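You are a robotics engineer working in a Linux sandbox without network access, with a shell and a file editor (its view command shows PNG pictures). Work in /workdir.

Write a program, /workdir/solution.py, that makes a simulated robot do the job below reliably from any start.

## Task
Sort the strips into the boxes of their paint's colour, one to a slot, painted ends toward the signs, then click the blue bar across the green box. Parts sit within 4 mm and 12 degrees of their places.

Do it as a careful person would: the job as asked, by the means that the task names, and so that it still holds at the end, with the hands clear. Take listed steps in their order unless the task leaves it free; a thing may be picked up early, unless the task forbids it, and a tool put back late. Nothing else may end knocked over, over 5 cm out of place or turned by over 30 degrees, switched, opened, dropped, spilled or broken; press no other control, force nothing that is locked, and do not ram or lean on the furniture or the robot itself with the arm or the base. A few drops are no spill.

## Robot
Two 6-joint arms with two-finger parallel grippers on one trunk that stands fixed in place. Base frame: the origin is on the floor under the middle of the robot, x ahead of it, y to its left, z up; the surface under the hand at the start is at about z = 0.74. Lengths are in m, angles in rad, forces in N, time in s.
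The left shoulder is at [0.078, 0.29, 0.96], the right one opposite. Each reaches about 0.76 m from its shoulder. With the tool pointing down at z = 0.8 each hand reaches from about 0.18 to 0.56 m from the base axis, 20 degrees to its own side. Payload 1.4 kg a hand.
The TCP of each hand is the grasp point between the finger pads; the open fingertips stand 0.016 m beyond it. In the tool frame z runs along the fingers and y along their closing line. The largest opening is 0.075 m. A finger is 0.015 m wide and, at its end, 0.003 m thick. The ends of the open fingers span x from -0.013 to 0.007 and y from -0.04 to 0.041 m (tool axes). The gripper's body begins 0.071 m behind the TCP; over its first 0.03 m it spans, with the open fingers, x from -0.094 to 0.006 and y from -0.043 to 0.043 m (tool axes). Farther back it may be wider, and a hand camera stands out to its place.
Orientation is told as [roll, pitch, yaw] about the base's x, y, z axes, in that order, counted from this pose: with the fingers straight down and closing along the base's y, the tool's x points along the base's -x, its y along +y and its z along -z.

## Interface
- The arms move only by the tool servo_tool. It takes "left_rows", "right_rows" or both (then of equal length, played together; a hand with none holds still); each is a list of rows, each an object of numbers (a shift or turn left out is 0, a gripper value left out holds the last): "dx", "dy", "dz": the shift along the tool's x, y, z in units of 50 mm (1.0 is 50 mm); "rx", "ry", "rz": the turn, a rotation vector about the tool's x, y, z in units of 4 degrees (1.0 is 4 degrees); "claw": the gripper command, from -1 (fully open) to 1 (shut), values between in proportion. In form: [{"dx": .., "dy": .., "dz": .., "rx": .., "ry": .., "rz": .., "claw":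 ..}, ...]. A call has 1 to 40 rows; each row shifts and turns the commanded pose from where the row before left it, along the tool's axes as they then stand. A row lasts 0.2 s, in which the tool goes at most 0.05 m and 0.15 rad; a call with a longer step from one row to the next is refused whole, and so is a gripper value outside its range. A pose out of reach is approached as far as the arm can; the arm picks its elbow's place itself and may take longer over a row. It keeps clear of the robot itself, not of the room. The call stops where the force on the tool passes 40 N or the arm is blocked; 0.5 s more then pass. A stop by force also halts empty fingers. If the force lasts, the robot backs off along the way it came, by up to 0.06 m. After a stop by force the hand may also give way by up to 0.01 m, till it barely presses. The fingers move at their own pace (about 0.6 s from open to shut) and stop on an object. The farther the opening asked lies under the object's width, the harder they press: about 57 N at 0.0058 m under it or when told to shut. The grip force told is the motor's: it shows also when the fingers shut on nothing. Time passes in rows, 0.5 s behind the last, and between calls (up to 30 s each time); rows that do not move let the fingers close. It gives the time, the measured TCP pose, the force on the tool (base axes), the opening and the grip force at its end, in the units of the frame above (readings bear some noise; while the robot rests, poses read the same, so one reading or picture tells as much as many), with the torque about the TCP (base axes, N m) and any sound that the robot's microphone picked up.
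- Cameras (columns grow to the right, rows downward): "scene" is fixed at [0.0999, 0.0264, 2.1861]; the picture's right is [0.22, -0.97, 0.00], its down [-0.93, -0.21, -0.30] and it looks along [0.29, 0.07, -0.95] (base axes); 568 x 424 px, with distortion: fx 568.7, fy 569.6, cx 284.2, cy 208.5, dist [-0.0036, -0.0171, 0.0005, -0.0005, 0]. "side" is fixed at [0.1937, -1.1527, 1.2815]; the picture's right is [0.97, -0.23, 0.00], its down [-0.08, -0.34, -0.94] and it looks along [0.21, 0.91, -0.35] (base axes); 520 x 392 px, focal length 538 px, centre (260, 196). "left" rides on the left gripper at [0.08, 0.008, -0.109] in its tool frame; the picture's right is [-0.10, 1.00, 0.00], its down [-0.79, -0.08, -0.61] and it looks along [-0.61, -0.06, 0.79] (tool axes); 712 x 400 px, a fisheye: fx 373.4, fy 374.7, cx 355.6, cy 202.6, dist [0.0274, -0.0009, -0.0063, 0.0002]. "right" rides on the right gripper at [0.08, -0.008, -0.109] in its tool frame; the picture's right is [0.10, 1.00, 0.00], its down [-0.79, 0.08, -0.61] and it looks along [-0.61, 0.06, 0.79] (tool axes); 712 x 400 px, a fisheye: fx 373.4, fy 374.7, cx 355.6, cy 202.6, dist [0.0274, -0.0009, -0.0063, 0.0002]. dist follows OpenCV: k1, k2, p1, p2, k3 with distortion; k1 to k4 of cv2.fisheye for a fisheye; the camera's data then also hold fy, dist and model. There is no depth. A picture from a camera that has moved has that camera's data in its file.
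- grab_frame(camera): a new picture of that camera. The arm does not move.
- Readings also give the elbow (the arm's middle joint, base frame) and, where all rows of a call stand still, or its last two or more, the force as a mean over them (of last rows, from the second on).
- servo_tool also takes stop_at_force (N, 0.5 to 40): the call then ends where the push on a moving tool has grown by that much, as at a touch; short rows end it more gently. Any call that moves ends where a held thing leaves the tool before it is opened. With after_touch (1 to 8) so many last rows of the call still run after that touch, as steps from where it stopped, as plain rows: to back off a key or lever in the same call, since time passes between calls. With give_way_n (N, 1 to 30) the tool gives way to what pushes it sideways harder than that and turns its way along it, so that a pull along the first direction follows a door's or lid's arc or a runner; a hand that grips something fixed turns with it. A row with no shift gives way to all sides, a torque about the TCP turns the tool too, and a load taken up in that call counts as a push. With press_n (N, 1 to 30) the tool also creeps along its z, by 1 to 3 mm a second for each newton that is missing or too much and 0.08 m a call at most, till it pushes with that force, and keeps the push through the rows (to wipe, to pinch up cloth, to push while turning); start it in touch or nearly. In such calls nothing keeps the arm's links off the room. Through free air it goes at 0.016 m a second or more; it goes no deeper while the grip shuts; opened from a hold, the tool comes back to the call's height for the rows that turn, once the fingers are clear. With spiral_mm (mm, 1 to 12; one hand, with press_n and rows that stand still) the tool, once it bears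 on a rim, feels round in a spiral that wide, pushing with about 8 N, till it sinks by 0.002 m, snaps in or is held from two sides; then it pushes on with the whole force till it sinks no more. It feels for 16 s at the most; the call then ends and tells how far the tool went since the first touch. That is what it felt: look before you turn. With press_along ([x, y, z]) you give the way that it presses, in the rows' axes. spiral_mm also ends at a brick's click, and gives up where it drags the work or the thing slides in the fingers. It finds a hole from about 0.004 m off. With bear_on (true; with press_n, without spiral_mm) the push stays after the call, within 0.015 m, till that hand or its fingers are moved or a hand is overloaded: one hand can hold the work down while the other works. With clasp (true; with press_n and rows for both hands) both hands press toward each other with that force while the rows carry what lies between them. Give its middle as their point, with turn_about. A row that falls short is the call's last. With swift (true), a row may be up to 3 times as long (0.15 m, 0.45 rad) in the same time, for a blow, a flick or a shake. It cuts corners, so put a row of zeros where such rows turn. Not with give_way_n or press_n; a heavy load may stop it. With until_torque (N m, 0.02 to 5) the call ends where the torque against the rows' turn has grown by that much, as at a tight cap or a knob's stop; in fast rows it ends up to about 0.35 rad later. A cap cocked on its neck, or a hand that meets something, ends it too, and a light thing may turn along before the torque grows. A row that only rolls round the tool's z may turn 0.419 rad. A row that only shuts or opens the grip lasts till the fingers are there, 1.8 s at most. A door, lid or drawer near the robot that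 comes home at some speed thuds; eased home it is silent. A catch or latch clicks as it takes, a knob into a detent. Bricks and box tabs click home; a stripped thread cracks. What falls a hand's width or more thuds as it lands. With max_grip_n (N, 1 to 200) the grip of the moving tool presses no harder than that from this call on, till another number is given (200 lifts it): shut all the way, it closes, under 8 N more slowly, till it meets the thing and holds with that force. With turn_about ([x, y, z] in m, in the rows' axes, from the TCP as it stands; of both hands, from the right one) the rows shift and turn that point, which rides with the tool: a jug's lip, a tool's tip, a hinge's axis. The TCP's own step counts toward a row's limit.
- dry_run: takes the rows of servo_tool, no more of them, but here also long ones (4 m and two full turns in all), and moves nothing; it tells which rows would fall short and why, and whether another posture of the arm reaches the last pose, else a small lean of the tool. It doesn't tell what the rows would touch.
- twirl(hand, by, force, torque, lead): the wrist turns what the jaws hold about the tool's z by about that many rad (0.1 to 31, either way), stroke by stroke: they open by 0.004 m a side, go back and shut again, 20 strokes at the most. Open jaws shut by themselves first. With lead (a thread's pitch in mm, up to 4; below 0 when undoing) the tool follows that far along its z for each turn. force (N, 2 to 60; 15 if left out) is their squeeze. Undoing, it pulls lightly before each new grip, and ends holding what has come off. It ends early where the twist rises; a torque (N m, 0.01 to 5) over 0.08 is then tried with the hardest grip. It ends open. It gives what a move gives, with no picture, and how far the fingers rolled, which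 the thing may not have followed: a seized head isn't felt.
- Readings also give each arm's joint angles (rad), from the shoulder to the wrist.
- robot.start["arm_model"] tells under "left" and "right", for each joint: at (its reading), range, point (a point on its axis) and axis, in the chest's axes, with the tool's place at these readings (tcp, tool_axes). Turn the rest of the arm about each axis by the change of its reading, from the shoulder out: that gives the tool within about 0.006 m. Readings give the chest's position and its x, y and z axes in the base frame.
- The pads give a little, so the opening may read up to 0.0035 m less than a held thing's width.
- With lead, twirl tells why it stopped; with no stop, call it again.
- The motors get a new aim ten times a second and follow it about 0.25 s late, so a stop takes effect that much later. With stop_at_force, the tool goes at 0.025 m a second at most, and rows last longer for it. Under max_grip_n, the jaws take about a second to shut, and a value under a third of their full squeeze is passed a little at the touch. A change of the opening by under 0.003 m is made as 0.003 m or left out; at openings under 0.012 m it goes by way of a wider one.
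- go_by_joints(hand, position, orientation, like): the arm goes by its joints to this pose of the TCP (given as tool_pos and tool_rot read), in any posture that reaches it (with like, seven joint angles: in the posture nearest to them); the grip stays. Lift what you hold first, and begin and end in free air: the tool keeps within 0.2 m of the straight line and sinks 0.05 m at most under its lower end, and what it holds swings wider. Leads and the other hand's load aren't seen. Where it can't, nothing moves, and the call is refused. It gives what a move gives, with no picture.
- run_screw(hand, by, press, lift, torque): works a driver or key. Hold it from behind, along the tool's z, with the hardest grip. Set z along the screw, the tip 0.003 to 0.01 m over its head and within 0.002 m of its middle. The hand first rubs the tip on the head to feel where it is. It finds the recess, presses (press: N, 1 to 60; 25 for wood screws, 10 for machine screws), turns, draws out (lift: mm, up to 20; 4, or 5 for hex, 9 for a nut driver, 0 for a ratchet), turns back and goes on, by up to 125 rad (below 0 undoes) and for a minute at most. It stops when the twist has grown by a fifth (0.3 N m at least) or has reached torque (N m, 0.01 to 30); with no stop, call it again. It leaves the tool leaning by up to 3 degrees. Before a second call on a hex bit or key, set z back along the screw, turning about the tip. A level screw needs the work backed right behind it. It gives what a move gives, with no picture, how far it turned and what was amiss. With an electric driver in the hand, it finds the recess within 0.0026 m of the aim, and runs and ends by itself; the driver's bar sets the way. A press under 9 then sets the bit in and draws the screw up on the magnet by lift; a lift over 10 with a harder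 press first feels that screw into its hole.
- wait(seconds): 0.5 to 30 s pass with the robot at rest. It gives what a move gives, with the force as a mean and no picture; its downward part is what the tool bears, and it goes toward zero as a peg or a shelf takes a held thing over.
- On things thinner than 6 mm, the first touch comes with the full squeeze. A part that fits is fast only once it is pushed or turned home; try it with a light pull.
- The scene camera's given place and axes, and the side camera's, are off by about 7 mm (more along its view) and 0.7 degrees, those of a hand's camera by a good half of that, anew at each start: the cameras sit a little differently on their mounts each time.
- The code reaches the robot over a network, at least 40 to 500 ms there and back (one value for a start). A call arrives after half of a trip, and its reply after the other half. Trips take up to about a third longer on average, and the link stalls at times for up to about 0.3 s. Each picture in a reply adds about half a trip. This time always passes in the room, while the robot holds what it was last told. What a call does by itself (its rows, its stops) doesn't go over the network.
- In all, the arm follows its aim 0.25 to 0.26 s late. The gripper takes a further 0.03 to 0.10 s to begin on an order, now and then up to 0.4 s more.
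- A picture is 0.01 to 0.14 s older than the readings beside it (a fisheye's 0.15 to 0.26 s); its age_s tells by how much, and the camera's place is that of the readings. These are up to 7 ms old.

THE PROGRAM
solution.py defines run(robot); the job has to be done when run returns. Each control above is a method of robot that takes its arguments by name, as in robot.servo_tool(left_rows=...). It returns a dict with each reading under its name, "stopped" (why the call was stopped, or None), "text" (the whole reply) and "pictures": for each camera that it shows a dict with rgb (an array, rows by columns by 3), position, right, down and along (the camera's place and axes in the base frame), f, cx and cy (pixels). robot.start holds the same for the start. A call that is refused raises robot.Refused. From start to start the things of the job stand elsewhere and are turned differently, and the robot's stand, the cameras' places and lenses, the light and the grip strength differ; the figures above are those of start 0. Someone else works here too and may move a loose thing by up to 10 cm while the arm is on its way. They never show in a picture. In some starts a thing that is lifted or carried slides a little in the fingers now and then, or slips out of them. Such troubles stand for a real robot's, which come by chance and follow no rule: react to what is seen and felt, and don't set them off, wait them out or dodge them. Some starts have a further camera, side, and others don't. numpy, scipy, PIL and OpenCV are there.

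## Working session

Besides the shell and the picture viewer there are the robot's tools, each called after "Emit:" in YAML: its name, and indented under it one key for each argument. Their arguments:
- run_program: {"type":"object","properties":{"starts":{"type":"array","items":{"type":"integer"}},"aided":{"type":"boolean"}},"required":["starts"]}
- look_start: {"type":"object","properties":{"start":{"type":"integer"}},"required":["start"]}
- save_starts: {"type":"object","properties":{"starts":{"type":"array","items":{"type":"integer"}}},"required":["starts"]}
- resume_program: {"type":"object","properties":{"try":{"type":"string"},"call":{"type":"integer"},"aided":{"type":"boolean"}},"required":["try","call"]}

Start 0 reads:
time: 0.0
left_tool_pos: [0.3018, 0.1437, 0.9847]
left_tool_rot: [-0.008, -0.003, -0.011]
left_force: [-0.1, 1.0, 0.1]
left_moment: [-0.02, -0.01, -0.01]
left_opening: 0.0751
left_grasp_force: 0.0
left_joint angles: [0.499, 0.197, 0.0, 1.59, 1.347, 1.564, 0.489]
left_elbow: [0.123, 0.2658, 1.219]
right_tool_pos: [0.2695, -0.0523, 0.984]
right_tool_rot: [0.002, -0.007, 0.008]
right_force: [1.3, -0.1, -0.1]
right_moment: [0.01, 0.03, 0.02]
right_opening: 0.0751
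right_grasp_force: 0.0
right_joint angles: [0.777, 0.314, 0.0, 1.442, 1.379, 1.576, 0.768]
right_elbow: [0.1319, -0.2292, 1.2109]
chest position: [0.0, 0.0, 0.96]
chest axes: [[1.0, -0.0004, 0.0], [0.0004, 1.0, 0.0], [0.0, 0.0, 1.0]]
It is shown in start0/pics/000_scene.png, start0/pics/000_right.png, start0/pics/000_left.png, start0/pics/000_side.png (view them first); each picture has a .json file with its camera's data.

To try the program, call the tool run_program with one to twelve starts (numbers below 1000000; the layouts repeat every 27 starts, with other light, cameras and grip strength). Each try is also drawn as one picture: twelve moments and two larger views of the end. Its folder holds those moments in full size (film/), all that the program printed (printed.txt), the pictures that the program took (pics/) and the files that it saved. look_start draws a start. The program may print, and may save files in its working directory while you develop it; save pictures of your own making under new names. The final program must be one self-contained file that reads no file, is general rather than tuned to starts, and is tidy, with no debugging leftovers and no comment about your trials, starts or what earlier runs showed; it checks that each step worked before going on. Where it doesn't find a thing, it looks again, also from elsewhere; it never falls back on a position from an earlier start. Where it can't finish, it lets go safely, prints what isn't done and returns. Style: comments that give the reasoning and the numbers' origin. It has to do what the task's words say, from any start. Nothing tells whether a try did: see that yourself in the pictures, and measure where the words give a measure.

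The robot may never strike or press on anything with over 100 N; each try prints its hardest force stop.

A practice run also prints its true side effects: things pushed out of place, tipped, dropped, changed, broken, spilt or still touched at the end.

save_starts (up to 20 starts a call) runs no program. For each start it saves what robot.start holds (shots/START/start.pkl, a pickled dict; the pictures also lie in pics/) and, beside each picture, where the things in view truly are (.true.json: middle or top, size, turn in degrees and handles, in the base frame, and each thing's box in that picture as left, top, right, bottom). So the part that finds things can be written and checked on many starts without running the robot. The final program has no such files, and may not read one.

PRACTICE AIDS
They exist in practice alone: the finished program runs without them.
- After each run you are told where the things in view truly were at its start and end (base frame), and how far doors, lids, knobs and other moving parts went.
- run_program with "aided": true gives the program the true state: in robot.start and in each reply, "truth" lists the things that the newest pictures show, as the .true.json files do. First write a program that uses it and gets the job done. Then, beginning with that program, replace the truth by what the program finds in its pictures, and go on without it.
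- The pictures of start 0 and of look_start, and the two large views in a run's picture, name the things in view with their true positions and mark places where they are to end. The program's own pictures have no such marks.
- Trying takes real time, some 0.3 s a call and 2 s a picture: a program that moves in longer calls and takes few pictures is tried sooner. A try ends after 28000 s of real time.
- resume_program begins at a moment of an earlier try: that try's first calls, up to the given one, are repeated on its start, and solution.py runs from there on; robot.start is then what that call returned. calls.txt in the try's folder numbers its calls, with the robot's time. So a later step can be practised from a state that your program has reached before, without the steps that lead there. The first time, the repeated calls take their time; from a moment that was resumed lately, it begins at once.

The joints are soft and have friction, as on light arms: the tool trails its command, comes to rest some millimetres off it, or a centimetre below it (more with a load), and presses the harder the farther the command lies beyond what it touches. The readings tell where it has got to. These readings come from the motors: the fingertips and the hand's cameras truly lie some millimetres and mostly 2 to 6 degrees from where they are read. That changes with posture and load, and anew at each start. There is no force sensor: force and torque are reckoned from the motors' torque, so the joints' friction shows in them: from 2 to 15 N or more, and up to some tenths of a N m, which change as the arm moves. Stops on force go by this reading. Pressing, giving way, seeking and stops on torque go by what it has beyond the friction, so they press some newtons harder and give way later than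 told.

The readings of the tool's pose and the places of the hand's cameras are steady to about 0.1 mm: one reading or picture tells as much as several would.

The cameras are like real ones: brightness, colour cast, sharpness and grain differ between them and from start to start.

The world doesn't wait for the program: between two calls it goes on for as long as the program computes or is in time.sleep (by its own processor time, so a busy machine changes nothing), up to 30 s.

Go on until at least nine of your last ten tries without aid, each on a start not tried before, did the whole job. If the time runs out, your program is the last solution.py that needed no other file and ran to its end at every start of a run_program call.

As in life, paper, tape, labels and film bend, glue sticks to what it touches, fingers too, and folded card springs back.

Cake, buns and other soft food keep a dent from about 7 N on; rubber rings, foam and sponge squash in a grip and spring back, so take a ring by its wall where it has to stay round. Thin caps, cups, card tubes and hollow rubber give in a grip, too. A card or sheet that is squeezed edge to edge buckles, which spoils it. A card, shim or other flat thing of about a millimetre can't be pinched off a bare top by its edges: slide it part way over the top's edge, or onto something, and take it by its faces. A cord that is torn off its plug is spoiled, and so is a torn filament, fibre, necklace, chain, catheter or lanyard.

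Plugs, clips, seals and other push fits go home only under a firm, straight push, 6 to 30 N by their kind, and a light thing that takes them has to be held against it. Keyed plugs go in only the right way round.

```bash
cd /workdir; ls -laR . | head -50; cat start0/pics/*.json; nproc; free -g; python3 -c "import cv2, numpy, scipy; print(cv2.__version__, numpy.__version__, scipy.__version__)"
```

```text
.:
total 16
drwxr-xr-x  4 agent agent 4096 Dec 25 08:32 .
drwxr-xr-x 22 root  root  4096 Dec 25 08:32 ..
drwxr-xr-x  2 agent agent 4096 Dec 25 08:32 pics
drwxr-xr-x  3 agent agent 4096 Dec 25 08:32 start0

./pics:
total 8
drwxr-xr-x 2 agent agent 4096 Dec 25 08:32 .
drwxr-xr-x 4 agent agent 4096 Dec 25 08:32 ..

./start0:
total 12
drwxr-xr-x 3 agent agent 4096 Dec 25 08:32 .
drwxr-xr-x 4 agent agent 4096 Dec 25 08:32 ..
drwxr-xr-x 2 agent agent 4096 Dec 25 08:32 pics

./start0/pics:
total 1456
drwxr-xr-x 2 agent agent   4096 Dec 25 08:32 .
drwxr-xr-x 3 agent agent   4096 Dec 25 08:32 ..
-rw-r--r-- 1 agent agent    275 Jan  1  1970 000_left.json
-rw-r--r-- 1 agent agent 351223 Jan  1  1970 000_left.png
-rw-r--r-- 1 agent agent    274 Jan  1  1970 000_right.json
-rw-r--r-- 1 agent agent 440236 Jan  1  1970 000_right.png
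-rw-r--r-- 1 agent agent    276 Jan  1  1970 000_scene.json
-rw-r--r-- 1 agent agent 333674 Jan  1  1970 000_scene.png
-rw-r--r-- 1 agent agent    199 Jan  1  1970 000_side.json
-rw-r--r-- 1 agent agent 331816 Jan  1  1970 000_side.png
{"position": [0.2208, 0.1527, 1.0931], "right": [0.107, 0.9942, -0.0084], "down": [0.7831, -0.0791, 0.6169], "along": [0.6126, -0.0726, -0.787], "f": 373.4, "cx": 355.6, "cy": 202.6, "fy": 374.7, "dist": [0.0274, -0.0009, -0.0063, 0.0002], "model": "fisheye", "age_s": 0.195}{"position": [0.1889, -0.0617, 1.0931], "right": [-0.1069, 0.9943, 0.0003], "down": [0.7805, 0.0838, 0.6195], "along": [0.616, 0.0665, -0.7849], "f": 373.4, "cx": 355.6, "cy": 202.6, "fy": 374.7, "dist": [0.0274, -0.0009, -0.0063, 0.0002], "model": "fisheye", "age_s": 0.22}{"position": [0.0999, 0.0264, 2.1861], "right": [0.2247, -0.9744, 0.0], "down": [-0.9303, -0.2145, -0.2977], "along": [0.29, 0.0669, -0.9547], "f": 568.7, "cx": 284.2, "cy": 208.5, "fy": 569.6, "dist": [-0.0036, -0.0171, 0.0005, -0.0005, 0], "model": "radial", "age_s": 0.072}{"position": [0.1937, -1.1527, 1.2815], "right": [0.9735, -0.2288, 0.0], "down": [-0.0791, -0.3366, -0.9383], "along": [0.2147, 0.9134, -0.3458], "f": 538.5, "cx": 260.0, "cy": 196.0, "age_s": 0.089}2
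               total        used        free      shared  buff/cache   available
Mem:               3           0           3           0           0           3
Swap:              0           0           0
4.12.0 2.3.5 1.16.1
```

View /workdir/start0/pics/000_scene.png

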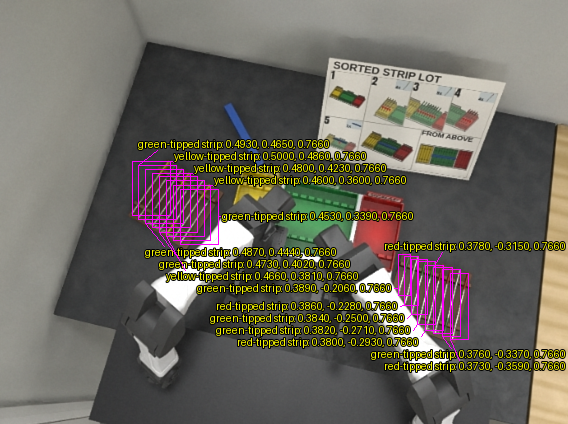

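View /workdir/start0/pics/000_right.png

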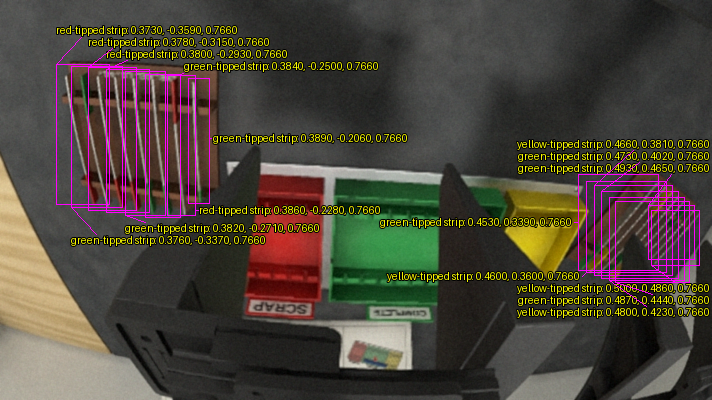

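View /workdir/start0/pics/000_left.png

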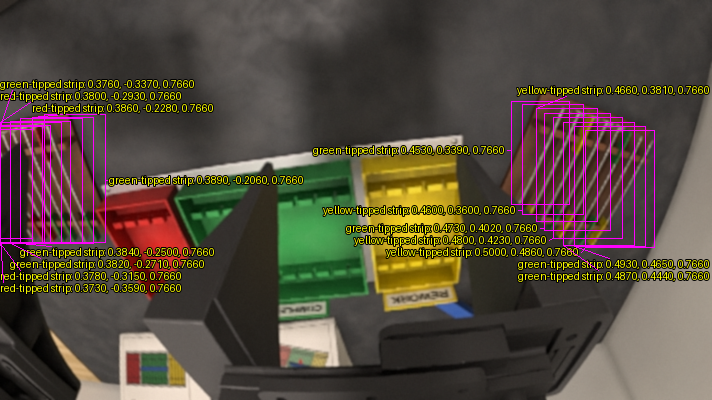

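View /workdir/start0/pics/000_side.png

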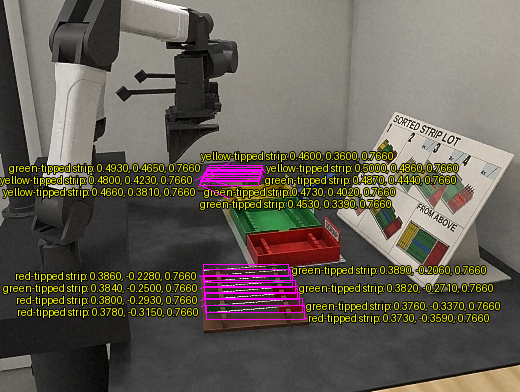

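Emit:
save_starts:
  starts: [0,1,2,3,4,5,6,7,8,9,10,11,12,13,14,15,16,17,18,19]

```text
shots/0: start.pkl, pics/000_scene.true.json, pics/000_right.true.json, pics/000_left.true.json, pics/000_side.true.json
shots/1: start.pkl, pics/000_scene.true.json, pics/000_right.true.json, pics/000_left.true.json, pics/000_side.true.json
shots/2: start.pkl, pics/000_scene.true.json, pics/000_right.true.json, pics/000_left.true.json, pics/000_side.true.json
shots/3: start.pkl, pics/000_scene.true.json, pics/000_right.true.json, pics/000_left.true.json, pics/000_side.true.json
shots/4: start.pkl, pics/000_scene.true.json, pics/000_right.true.json, pics/000_left.true.json, pics/000_side.true.json
shots/5: start.pkl, pics/000_scene.true.json, pics/000_right.true.json, pics/000_left.true.json, pics/000_side.true.json
shots/6: start.pkl, pics/000_scene.true.json, pics/000_right.true.json, pics/000_left.true.json, pics/000_side.true.json
shots/7: start.pkl, pics/000_scene.true.json, pics/000_right.true.json, pics/000_left.true.json, pics/000_side.true.json
shots/8: start.pkl, pics/000_scene.true.json, pics/000_right.true.json, pics/000_left.true.json, pics/000_side.true.json
shots/9: start.pkl, pics/000_scene.true.json, pics/000_right.true.json, pics/000_left.true.json, pics/000_side.true.json
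shots/10: start.pkl, pics/000_scene.true.json, pics/000_right.true.json, pics/000_left.true.json, pics/000_side.true.json
shots/11: start.pkl, pics/000_scene.true.json, pics/000_right.true.json, pics/000_left.true.json, pics/000_side.true.json
shots/12: start.pkl, pics/000_scene.true.json, pics/000_right.true.json, pics/000_left.true.json, pics/000_side.true.json
shots/13: start.pkl, pics/000_scene.true.json, pics/000_right.true.json, pics/000_left.true.json, pics/000_side.true.json
shots/14: start.pkl, pics/000_scene.true.json, pics/000_right.true.json, pics/000_left.true.json, pics/000_side.true.json
shots/15: start.pkl, pics/000_scene.true.json, pics/000_right.true.json, pics/000_left.true.json, pics/000_side.true.json
shots/16: start.pkl, pics/000_scene.true.json, pics/000_right.true.json, pics/000_left.true.json, pics/000_side.true.json
shots/17: start.pkl, pics/000_scene.true.json, pics/000_right.true.json, pics/000_left.true.json, pics/000_side.true.json
shots/18: start.pkl, pics/000_scene.true.json, pics/000_right.true.json, pics/000_left.true.json, pics/000_side.true.json
shots/19: start.pkl, pics/000_scene.true.json, pics/000_right.true.json, pics/000_left.true.json, pics/000_side.true.json
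```

Emit:
save_starts:
  starts: [20,21,22,23,24,25,26]

```text
shots/20: start.pkl, pics/000_scene.true.json, pics/000_right.true.json, pics/000_left.true.json, pics/000_side.true.json
shots/21: start.pkl, pics/000_scene.true.json, pics/000_right.true.json, pics/000_left.true.json, pics/000_side.true.json
shots/22: start.pkl, pics/000_scene.true.json, pics/000_right.true.json, pics/000_left.true.json, pics/000_side.true.json
shots/23: start.pkl, pics/000_scene.true.json, pics/000_right.true.json, pics/000_left.true.json, pics/000_side.true.json
shots/24: start.pkl, pics/000_scene.true.json, pics/000_right.true.json, pics/000_left.true.json, pics/000_side.true.json
shots/25: start.pkl, pics/000_scene.true.json, pics/000_right.true.json, pics/000_left.true.json, pics/000_side.true.json
shots/26: start.pkl, pics/000_scene.true.json, pics/000_right.true.json, pics/000_left.true.json, pics/000_side.true.json
```

```bash
cd /workdir; ls -la shots/0 shots/0/pics; python3 -c "
import pickle, json
d=pickle.load(open('shots/0/start.pkl','rb'))
for k,v in d.items():
    if k=='pictures':
        for c,p in v.items(): print(c,{a:(b if a!='rgb' else b.shape) for a,b in p.items()})
    else: print(k,v)
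for c in ['scene','left']:
    t=json.load(open(f'shots/0/pics/000_{c}.true.json'))
    print(c)
    if isinstance(t,list):
        for x in t: print(x)
    else: print(t)
"
```

```text
shots/0:
total 2992
drwxr-xr-x  3 agent agent    4096 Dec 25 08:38 .
drwxr-xr-x 29 agent agent    4096 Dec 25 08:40 ..
drwxr-xr-x  2 agent agent    4096 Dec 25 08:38 pics
-rw-r--r--  1 agent agent 3048134 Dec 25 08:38 start.pkl

shots/0/pics:
total 1444
drwxr-xr-x 2 agent agent   4096 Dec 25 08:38 .
drwxr-xr-x 3 agent agent   4096 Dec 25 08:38 ..
-rw-r--r-- 1 agent agent    275 Jan  1  1970 000_left.json
-rw-r--r-- 1 agent agent 335822 Jan  1  1970 000_left.png
-rw-r--r-- 1 agent agent   2876 Jan  1  1970 000_left.true.json
-rw-r--r-- 1 agent agent    274 Jan  1  1970 000_right.json
-rw-r--r-- 1 agent agent 440440 Jan  1  1970 000_right.png
-rw-r--r-- 1 agent agent   2879 Jan  1  1970 000_right.true.json
-rw-r--r-- 1 agent agent    276 Jan  1  1970 000_scene.json
-rw-r--r-- 1 agent agent 320955 Jan  1  1970 000_scene.png
-rw-r--r-- 1 agent agent   2890 Jan  1  1970 000_scene.true.json
-rw-r--r-- 1 agent agent    199 Jan  1  1970 000_side.json
-rw-r--r-- 1 agent agent 334143 Jan  1  1970 000_side.png
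-rw-r--r-- 1 agent agent   2890 Jan  1  1970 000_side.true.json
stopped None
text time: 0.0
left_tool_pos: [0.3018, 0.1437, 0.9847]
left_tool_rot: [-0.008, -0.003, -0.011]
left_force: [-0.1, 1.0, 0.1]
left_moment: [-0.02, -0.01, -0.01]
left_opening: 0.0751
left_grasp_force: 0.0
left_joint angles: [0.499, 0.197, 0.0, 1.59, 1.347, 1.564, 0.489]
left_elbow: [0.123, 0.2658, 1.219]
right_tool_pos: [0.2695, -0.0523, 0.984]
right_tool_rot: [0.002, -0.007, 0.008]
right_force: [1.3, -0.1, -0.1]
right_moment: [0.01, 0.03, 0.02]
right_opening: 0.0751
right_grasp_force: 0.0
right_joint angles: [0.777, 0.314, 0.0, 1.442, 1.379, 1.576, 0.768]
right_elbow: [0.1319, -0.2292, 1.2109]
chest position: [0.0, 0.0, 0.96]
chest axes: [[1.0, -0.0004, 0.0], [0.0004, 1.0, 0.0], [0.0, 0.0, 1.0]]
time 0.0
left_tool_pos [0.3018, 0.1437, 0.9847]
left_tool_rot [-0.008, -0.003, -0.011]
left_force [-0.1, 1.0, 0.1]
left_moment [-0.02, -0.01, -0.01]
left_opening 0.0751
left_grasp_force 0.0
left_joint angles [0.499, 0.197, 0.0, 1.59, 1.347, 1.564, 0.489]
left_elbow [0.123, 0.2658, 1.219]
right_tool_pos [0.2695, -0.0523, 0.984]
right_tool_rot [0.002, -0.007, 0.008]
right_force [1.3, -0.1, -0.1]
right_moment [0.01, 0.03, 0.02]
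right_opening 0.0751
right_grasp_force 0.0
right_joint angles [0.777, 0.314, 0.0, 1.442, 1.379, 1.576, 0.768]
right_elbow [0.1319, -0.2292, 1.2109]
chest position [0.0, 0.0, 0.96]
chest axes [[1.0, -0.0004, 0.0], [0.0004, 1.0, 0.0], [0.0, 0.0, 1.0]]
scene {'position': array([0.0999, 0.0264, 2.1861]), 'right': array([ 0.2247, -0.9744,  0.    ]), 'down': array([-0.9303, -0.2145, -0.2977]), 'along': array([ 0.29  ,  0.0669, -0.9547]), 'f': 568.7, 'cx': 284.2, 'cy': 208.5, 'fy': 569.6, 'dist': array([-0.0036, -0.0171,  0.0005, -0.0005,  0.    ]), 'model': 'radial', 'age_s': 0.072, 'rgb': (424, 568, 3)}
right {'position': array([ 0.1889, -0.0617,  1.0931]), 'right': array([-1.069e-01,  9.943e-01,  3.000e-04]), 'down': array([0.7805, 0.0838, 0.6195]), 'along': array([ 0.616 ,  0.0665, -0.7849]), 'f': 373.4, 'cx': 355.6, 'cy': 202.6, 'fy': 374.7, 'dist': array([ 0.0274, -0.0009, -0.0063,  0.0002]), 'model': 'fisheye', 'age_s': 0.22, 'rgb': (400, 712, 3)}
left {'position': array([0.2208, 0.1527, 1.0931]), 'right': array([ 0.107 ,  0.9942, -0.0084]), 'down': array([ 0.7831, -0.0791,  0.6169]), 'along': array([ 0.6126, -0.0726, -0.787 ]), 'f': 373.4, 'cx': 355.6, 'cy': 202.6, 'fy': 374.7, 'dist': array([ 0.0274, -0.0009, -0.0063,  0.0002]), 'model': 'fisheye', 'age_s': 0.195, 'rgb': (400, 712, 3)}
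side {'position': array([ 0.1937, -1.1527,  1.2815]), 'right': array([ 0.9735, -0.2288,  0.    ]), 'down': array([-0.0791, -0.3366, -0.9383]), 'along': array([ 0.2147,  0.9134, -0.3458]), 'f': 538.5, 'cx': 260.0, 'cy': 196.0, 'age_s': 0.089, 'rgb': (392, 520, 3)}
arm_model {'left': {'at': [0.49847, 0.19722, 0.0, 1.58982, 1.34705, 1.56434, 0.48852], 'range': [[-2.58309, 3.01942], [-1.53589, 2.05949], [0.0, 0.0], [0.03491, 3.05433], [-1.53589, 1.53589], [0.03491, 3.10669], [-2.05949, 2.05949]], 'point': [[0.06, 0.3, -0.0409], [0.0776, 0.2904, 0.0], [0.0776, 0.2904, 0.0], [0.123, 0.2657, 0.2589], [0.3445, 0.1451, 0.2649], [0.3797, 0.126, 0.1912], [0.3451, 0.1445, 0.1556]], 'axis': [[0.0, 0.0, -1.0], [0.4781, 0.8783, 0.0], [0.0, 0.0, 0.0], [0.4781, 0.8783, 0.0], [0.4781, 0.8783, 0.0], [0.8783, -0.4781, 0.0075], [-0.0035, 0.0092, 1.0]], 'slides': [False, False, False, False, False, False, False], 'tcp': [0.3016, 0.1438, 0.0245], 'tool_axes': [[-0.9999, 0.0101, -0.0036], [0.0101, 0.9999, -0.0091], [0.0035, -0.0092, -1.0]]}, 'right': {'at': [0.77667, 0.31416, 0.0, 1.44251, 1.37864, 1.57533, 0.76777], 'range': [[-2.58309, 3.01942], [-1.53589, 2.05949], [0.0, 0.0], [0.03491, 3.05433], [-1.53589, 1.53589], [0.03491, 3.10669], [-2.05949, 2.05949]], 'point': [[0.06, -0.3, -0.0409], [0.0742, -0.286, 0.0], [0.0742, -0.286, 0.0], [0.1324, -0.2288, 0.2511], [0.3121, -0.0522, 0.2648], [0.3406, -0.0242, 0.191], [0.3127, -0.0519, 0.1555]], 'axis': [[0.0, 0.0, 1.0], [-0.7009, 0.7132, 0.0], [0.0, 0.0, 0.0], [-0.7009, 0.7132, 0.0], [-0.7009, 0.7132, 0.0], [-0.7132, -0.7009, -0.0063], [0.0077, 0.0012, -1.0]], 'slides': [False, False, False, False, False, False, False], 'tcp': [0.2697, -0.0521, 0.0241], 'tool_axes': [[-0.9999, -0.0089, -0.0077], [-0.0089, 1.0, 0.0011], [0.0077, 0.0012, -1.0]]}}
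scene
{'time_s': 0.0, 'things': [{'name': 'yellow-tipped strip', 'centre': [0.5, 0.486, 0.766], 'size': [0.002, 0.172, 0.012], 'yaw': -108.0, 'tilt': 0, 'foot_top_z': [0.76, 0.772], 'box': [132, 161, 170, 215]}, {'name': 'green-tipped strip', 'centre': [0.493, 0.465, 0.766], 'size': [0.002, 0.172, 0.012], 'yaw': -108.0, 'tilt': 0, 'foot_top_z': [0.76, 0.772], 'box': [138, 165, 176, 219]}, {'name': 'green-tipped strip', 'centre': [0.487, 0.444, 0.766], 'size': [0.002, 0.172, 0.012], 'yaw': 72.0, 'tilt': 0, 'foot_top_z': [0.76, 0.772], 'box': [145, 169, 183, 223]}, {'name': 'yellow-tipped strip', 'centre': [0.48, 0.423, 0.766], 'size': [0.002, 0.172, 0.012], 'yaw': -108.0, 'tilt': 0, 'foot_top_z': [0.76, 0.772], 'box': [152, 173, 190, 227]}, {'name': 'green-tipped strip', 'centre': [0.473, 0.402, 0.766], 'size': [0.002, 0.172, 0.012], 'yaw': -108.0, 'tilt': 0, 'foot_top_z': [0.76, 0.772], 'box': [159, 176, 197, 232]}, {'name': 'yellow-tipped strip', 'centre': [0.466, 0.381, 0.766], 'size': [0.002, 0.172, 0.012], 'yaw': 72.0, 'tilt': 0, 'foot_top_z': [0.76, 0.772], 'box': [166, 180, 204, 236]}, {'name': 'yellow-tipped strip', 'centre': [0.46, 0.36, 0.766], 'size': [0.002, 0.172, 0.012], 'yaw': -108.0, 'tilt': 0, 'foot_top_z': [0.76, 0.772], 'box': [173, 185, 210, 240]}, {'name': 'green-tipped strip', 'centre': [0.453, 0.339, 0.766], 'size': [0.002, 0.172, 0.012], 'yaw': -108.0, 'tilt': 0, 'foot_top_z': [0.76, 0.772], 'box': [180, 189, 218, 244]}, {'name': 'green-tipped strip', 'centre': [0.389, -0.206, 0.766], 'size': [0.002, 0.172, 0.012], 'yaw': -96.0, 'tilt': 0, 'foot_top_z': [0.76, 0.772], 'box': [398, 254, 410, 295]}, {'name': 'red-tipped strip', 'centre': [0.386, -0.228, 0.766], 'size': [0.002, 0.172, 0.012], 'yaw': 84.0, 'tilt': 0, 'foot_top_z': [0.76, 0.772], 'box':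 [404, 256, 418, 305]}, {'name': 'green-tipped strip', 'centre': [0.384, -0.25, 0.766], 'size': [0.002, 0.172, 0.012], 'yaw': -96.0, 'tilt': 0, 'foot_top_z': [0.76, 0.772], 'box': [411, 259, 427, 314]}, {'name': 'green-tipped strip', 'centre': [0.382, -0.271, 0.766], 'size': [0.002, 0.172, 0.012], 'yaw': -96.0, 'tilt': 0, 'foot_top_z': [0.76, 0.772], 'box': [417, 261, 435, 324]}, {'name': 'red-tipped strip', 'centre': [0.38, -0.293, 0.766], 'size': [0.002, 0.172, 0.012], 'yaw': -96.0, 'tilt': 0, 'foot_top_z': [0.76, 0.772], 'box': [425, 265, 443, 330]}, {'name': 'red-tipped strip', 'centre': [0.378, -0.315, 0.766], 'size': [0.002, 0.172, 0.012], 'yaw': -96.0, 'tilt': 0, 'foot_top_z': [0.76, 0.772], 'box': [433, 267, 452, 333]}, {'name': 'green-tipped strip', 'centre': [0.376, -0.337, 0.766], 'size': [0.002, 0.172, 0.012], 'yaw': 84.0, 'tilt': 0, 'foot_top_z': [0.76, 0.772], 'box': [442, 269, 460, 336]}, {'name': 'red-tipped strip', 'centre': [0.373, -0.359, 0.766], 'size': [0.002, 0.172, 0.012], 'yaw': -96.0, 'tilt': 0, 'foot_top_z': [0.76, 0.772], 'box': [450, 273, 468, 339]}]}
left
{'time_s': 0.0, 'things': [{'name': 'yellow-tipped strip', 'centre': [0.5, 0.486, 0.766], 'size': [0.002, 0.172, 0.012], 'yaw': -108.0, 'tilt': 0, 'foot_top_z': [0.76, 0.772], 'box': [585, 130, 654, 247]}, {'name': 'green-tipped strip', 'centre': [0.493, 0.465, 0.766], 'size': [0.002, 0.172, 0.012], 'yaw': -108.0, 'tilt': 0, 'foot_top_z': [0.76, 0.772], 'box': [574, 126, 645, 246]}, {'name': 'green-tipped strip', 'centre': [0.487, 0.444, 0.766], 'size': [0.002, 0.172, 0.012], 'yaw': 72.0, 'tilt': 0, 'foot_top_z': [0.76, 0.772], 'box': [563, 122, 634, 245]}, {'name': 'yellow-tipped strip', 'centre': [0.48, 0.423, 0.766], 'size': [0.002, 0.172, 0.012], 'yaw': -108.0, 'tilt': 0, 'foot_top_z': [0.76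, 0.772], 'box': [553, 117, 622, 238]}, {'name': 'green-tipped strip', 'centre': [0.473, 0.402, 0.766], 'size': [0.002, 0.172, 0.012], 'yaw': -108.0, 'tilt': 0, 'foot_top_z': [0.76, 0.772], 'box': [544, 113, 610, 230]}, {'name': 'yellow-tipped strip', 'centre': [0.466, 0.381, 0.766], 'size': [0.002, 0.172, 0.012], 'yaw': 72.0, 'tilt': 0, 'foot_top_z': [0.76, 0.772], 'box': [536, 108, 597, 221]}, {'name': 'yellow-tipped strip', 'centre': [0.46, 0.36, 0.766], 'size': [0.002, 0.172, 0.012], 'yaw': -108.0, 'tilt': 0, 'foot_top_z': [0.76, 0.772], 'box': [522, 104, 583, 214]}, {'name': 'green-tipped strip', 'centre': [0.453, 0.339, 0.766], 'size': [0.002, 0.172, 0.012], 'yaw': -108.0, 'tilt': 0, 'foot_top_z': [0.76, 0.772], 'box': [511, 101, 569, 204]}, {'name': 'green-tipped strip', 'centre': [0.389, -0.206, 0.766], 'size': [0.002, 0.172, 0.012], 'yaw': -96.0, 'tilt': 0, 'foot_top_z': [0.76, 0.772], 'box': [44, 114, 105, 242]}, {'name': 'red-tipped strip', 'centre': [0.386, -0.228, 0.766], 'size': [0.002, 0.172, 0.012], 'yaw': 84.0, 'tilt': 0, 'foot_top_z': [0.76, 0.772], 'box': [32, 117, 93, 243]}, {'name': 'green-tipped strip', 'centre': [0.384, -0.25, 0.766], 'size': [0.002, 0.172, 0.012], 'yaw': -96.0, 'tilt': 0, 'foot_top_z': [0.76, 0.772], 'box': [20, 118, 82, 243]}, {'name': 'green-tipped strip', 'centre': [0.382, -0.271, 0.766], 'size': [0.002, 0.172, 0.012], 'yaw': -96.0, 'tilt': 0, 'foot_top_z': [0.76, 0.772], 'box': [10, 121, 70, 243]}, {'name': 'red-tipped strip', 'centre': [0.38, -0.293, 0.766], 'size': [0.002, 0.172, 0.012], 'yaw': -96.0, 'tilt': 0, 'foot_top_z': [0.76, 0.772], 'box': [0, 122, 61, 242]}, {'name': 'red-tipped strip', 'centre': [0.378, -0.315, 0.766], 'size': [0.002, 0.172, 0.012], 'yaw': -96.0, 'tilt': 0, 'foot_top_z': [0.76, 0.772], 'box': [-9,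 125, 50, 243]}, {'name': 'green-tipped strip', 'centre': [0.376, -0.337, 0.766], 'size': [0.002, 0.172, 0.012], 'yaw': 84.0, 'tilt': 0, 'foot_top_z': [0.76, 0.772], 'box': [-18, 126, 42, 242]}, {'name': 'red-tipped strip', 'centre': [0.373, -0.359, 0.766], 'size': [0.002, 0.172, 0.012], 'yaw': -96.0, 'tilt': 0, 'foot_top_z': [0.76, 0.772], 'box': [-26, 129, 32, 238]}]}
```

```bash
cd /workdir; mkdir -p v; cat > tools.py <<'E'
import cv2, numpy as np, pickle, json
def up(path, out, box=None, s=3):
    im=cv2.imread(path)
    if box: im=im[box[1]:box[3], box[0]:box[2]]
    cv2.imwrite(out, cv2.resize(im,None,fx=s,fy=s,interpolation=cv2.INTER_CUBIC))
def sheet(paths,out,cols=3,s=1,box=None):
    ims=[cv2.imread(p) if isinstance(p,str) else p for p in paths]
    if box: ims=[im[box[1]:box[3], box[0]:box[2]] for im in ims]
    ims=[cv2.resize(i,None,fx=s,fy=s,interpolation=cv2.INTER_CUBIC if s>=1 else cv2.INTER_AREA) for i in ims]
    h=max(i.shape[0] for i in ims); w=max(i.shape[1] for i in ims)
    rows=(len(ims)+cols-1)//cols
    o=np.zeros((rows*h,cols*w,3),np.uint8)
    for k,i in enumerate(ims):
        o[k//cols*h:k//cols*h+i.shape[0],k%cols*w:k%cols*w+i.shape[1]]=i
    cv2.imwrite(out,o)
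E
python3 -c "
from tools import *
up('shots/0/pics/000_scene.png','v/a.png',(100,30,520,360),3)
up('shots/0/pics/000_side.png','v/b.png',(170,90,520,350),4)
sheet([f'shots/{i}/pics/000_scene.png' for i in range(1,10)],'v/c.png',3)
"
```

```text
(no output)
```

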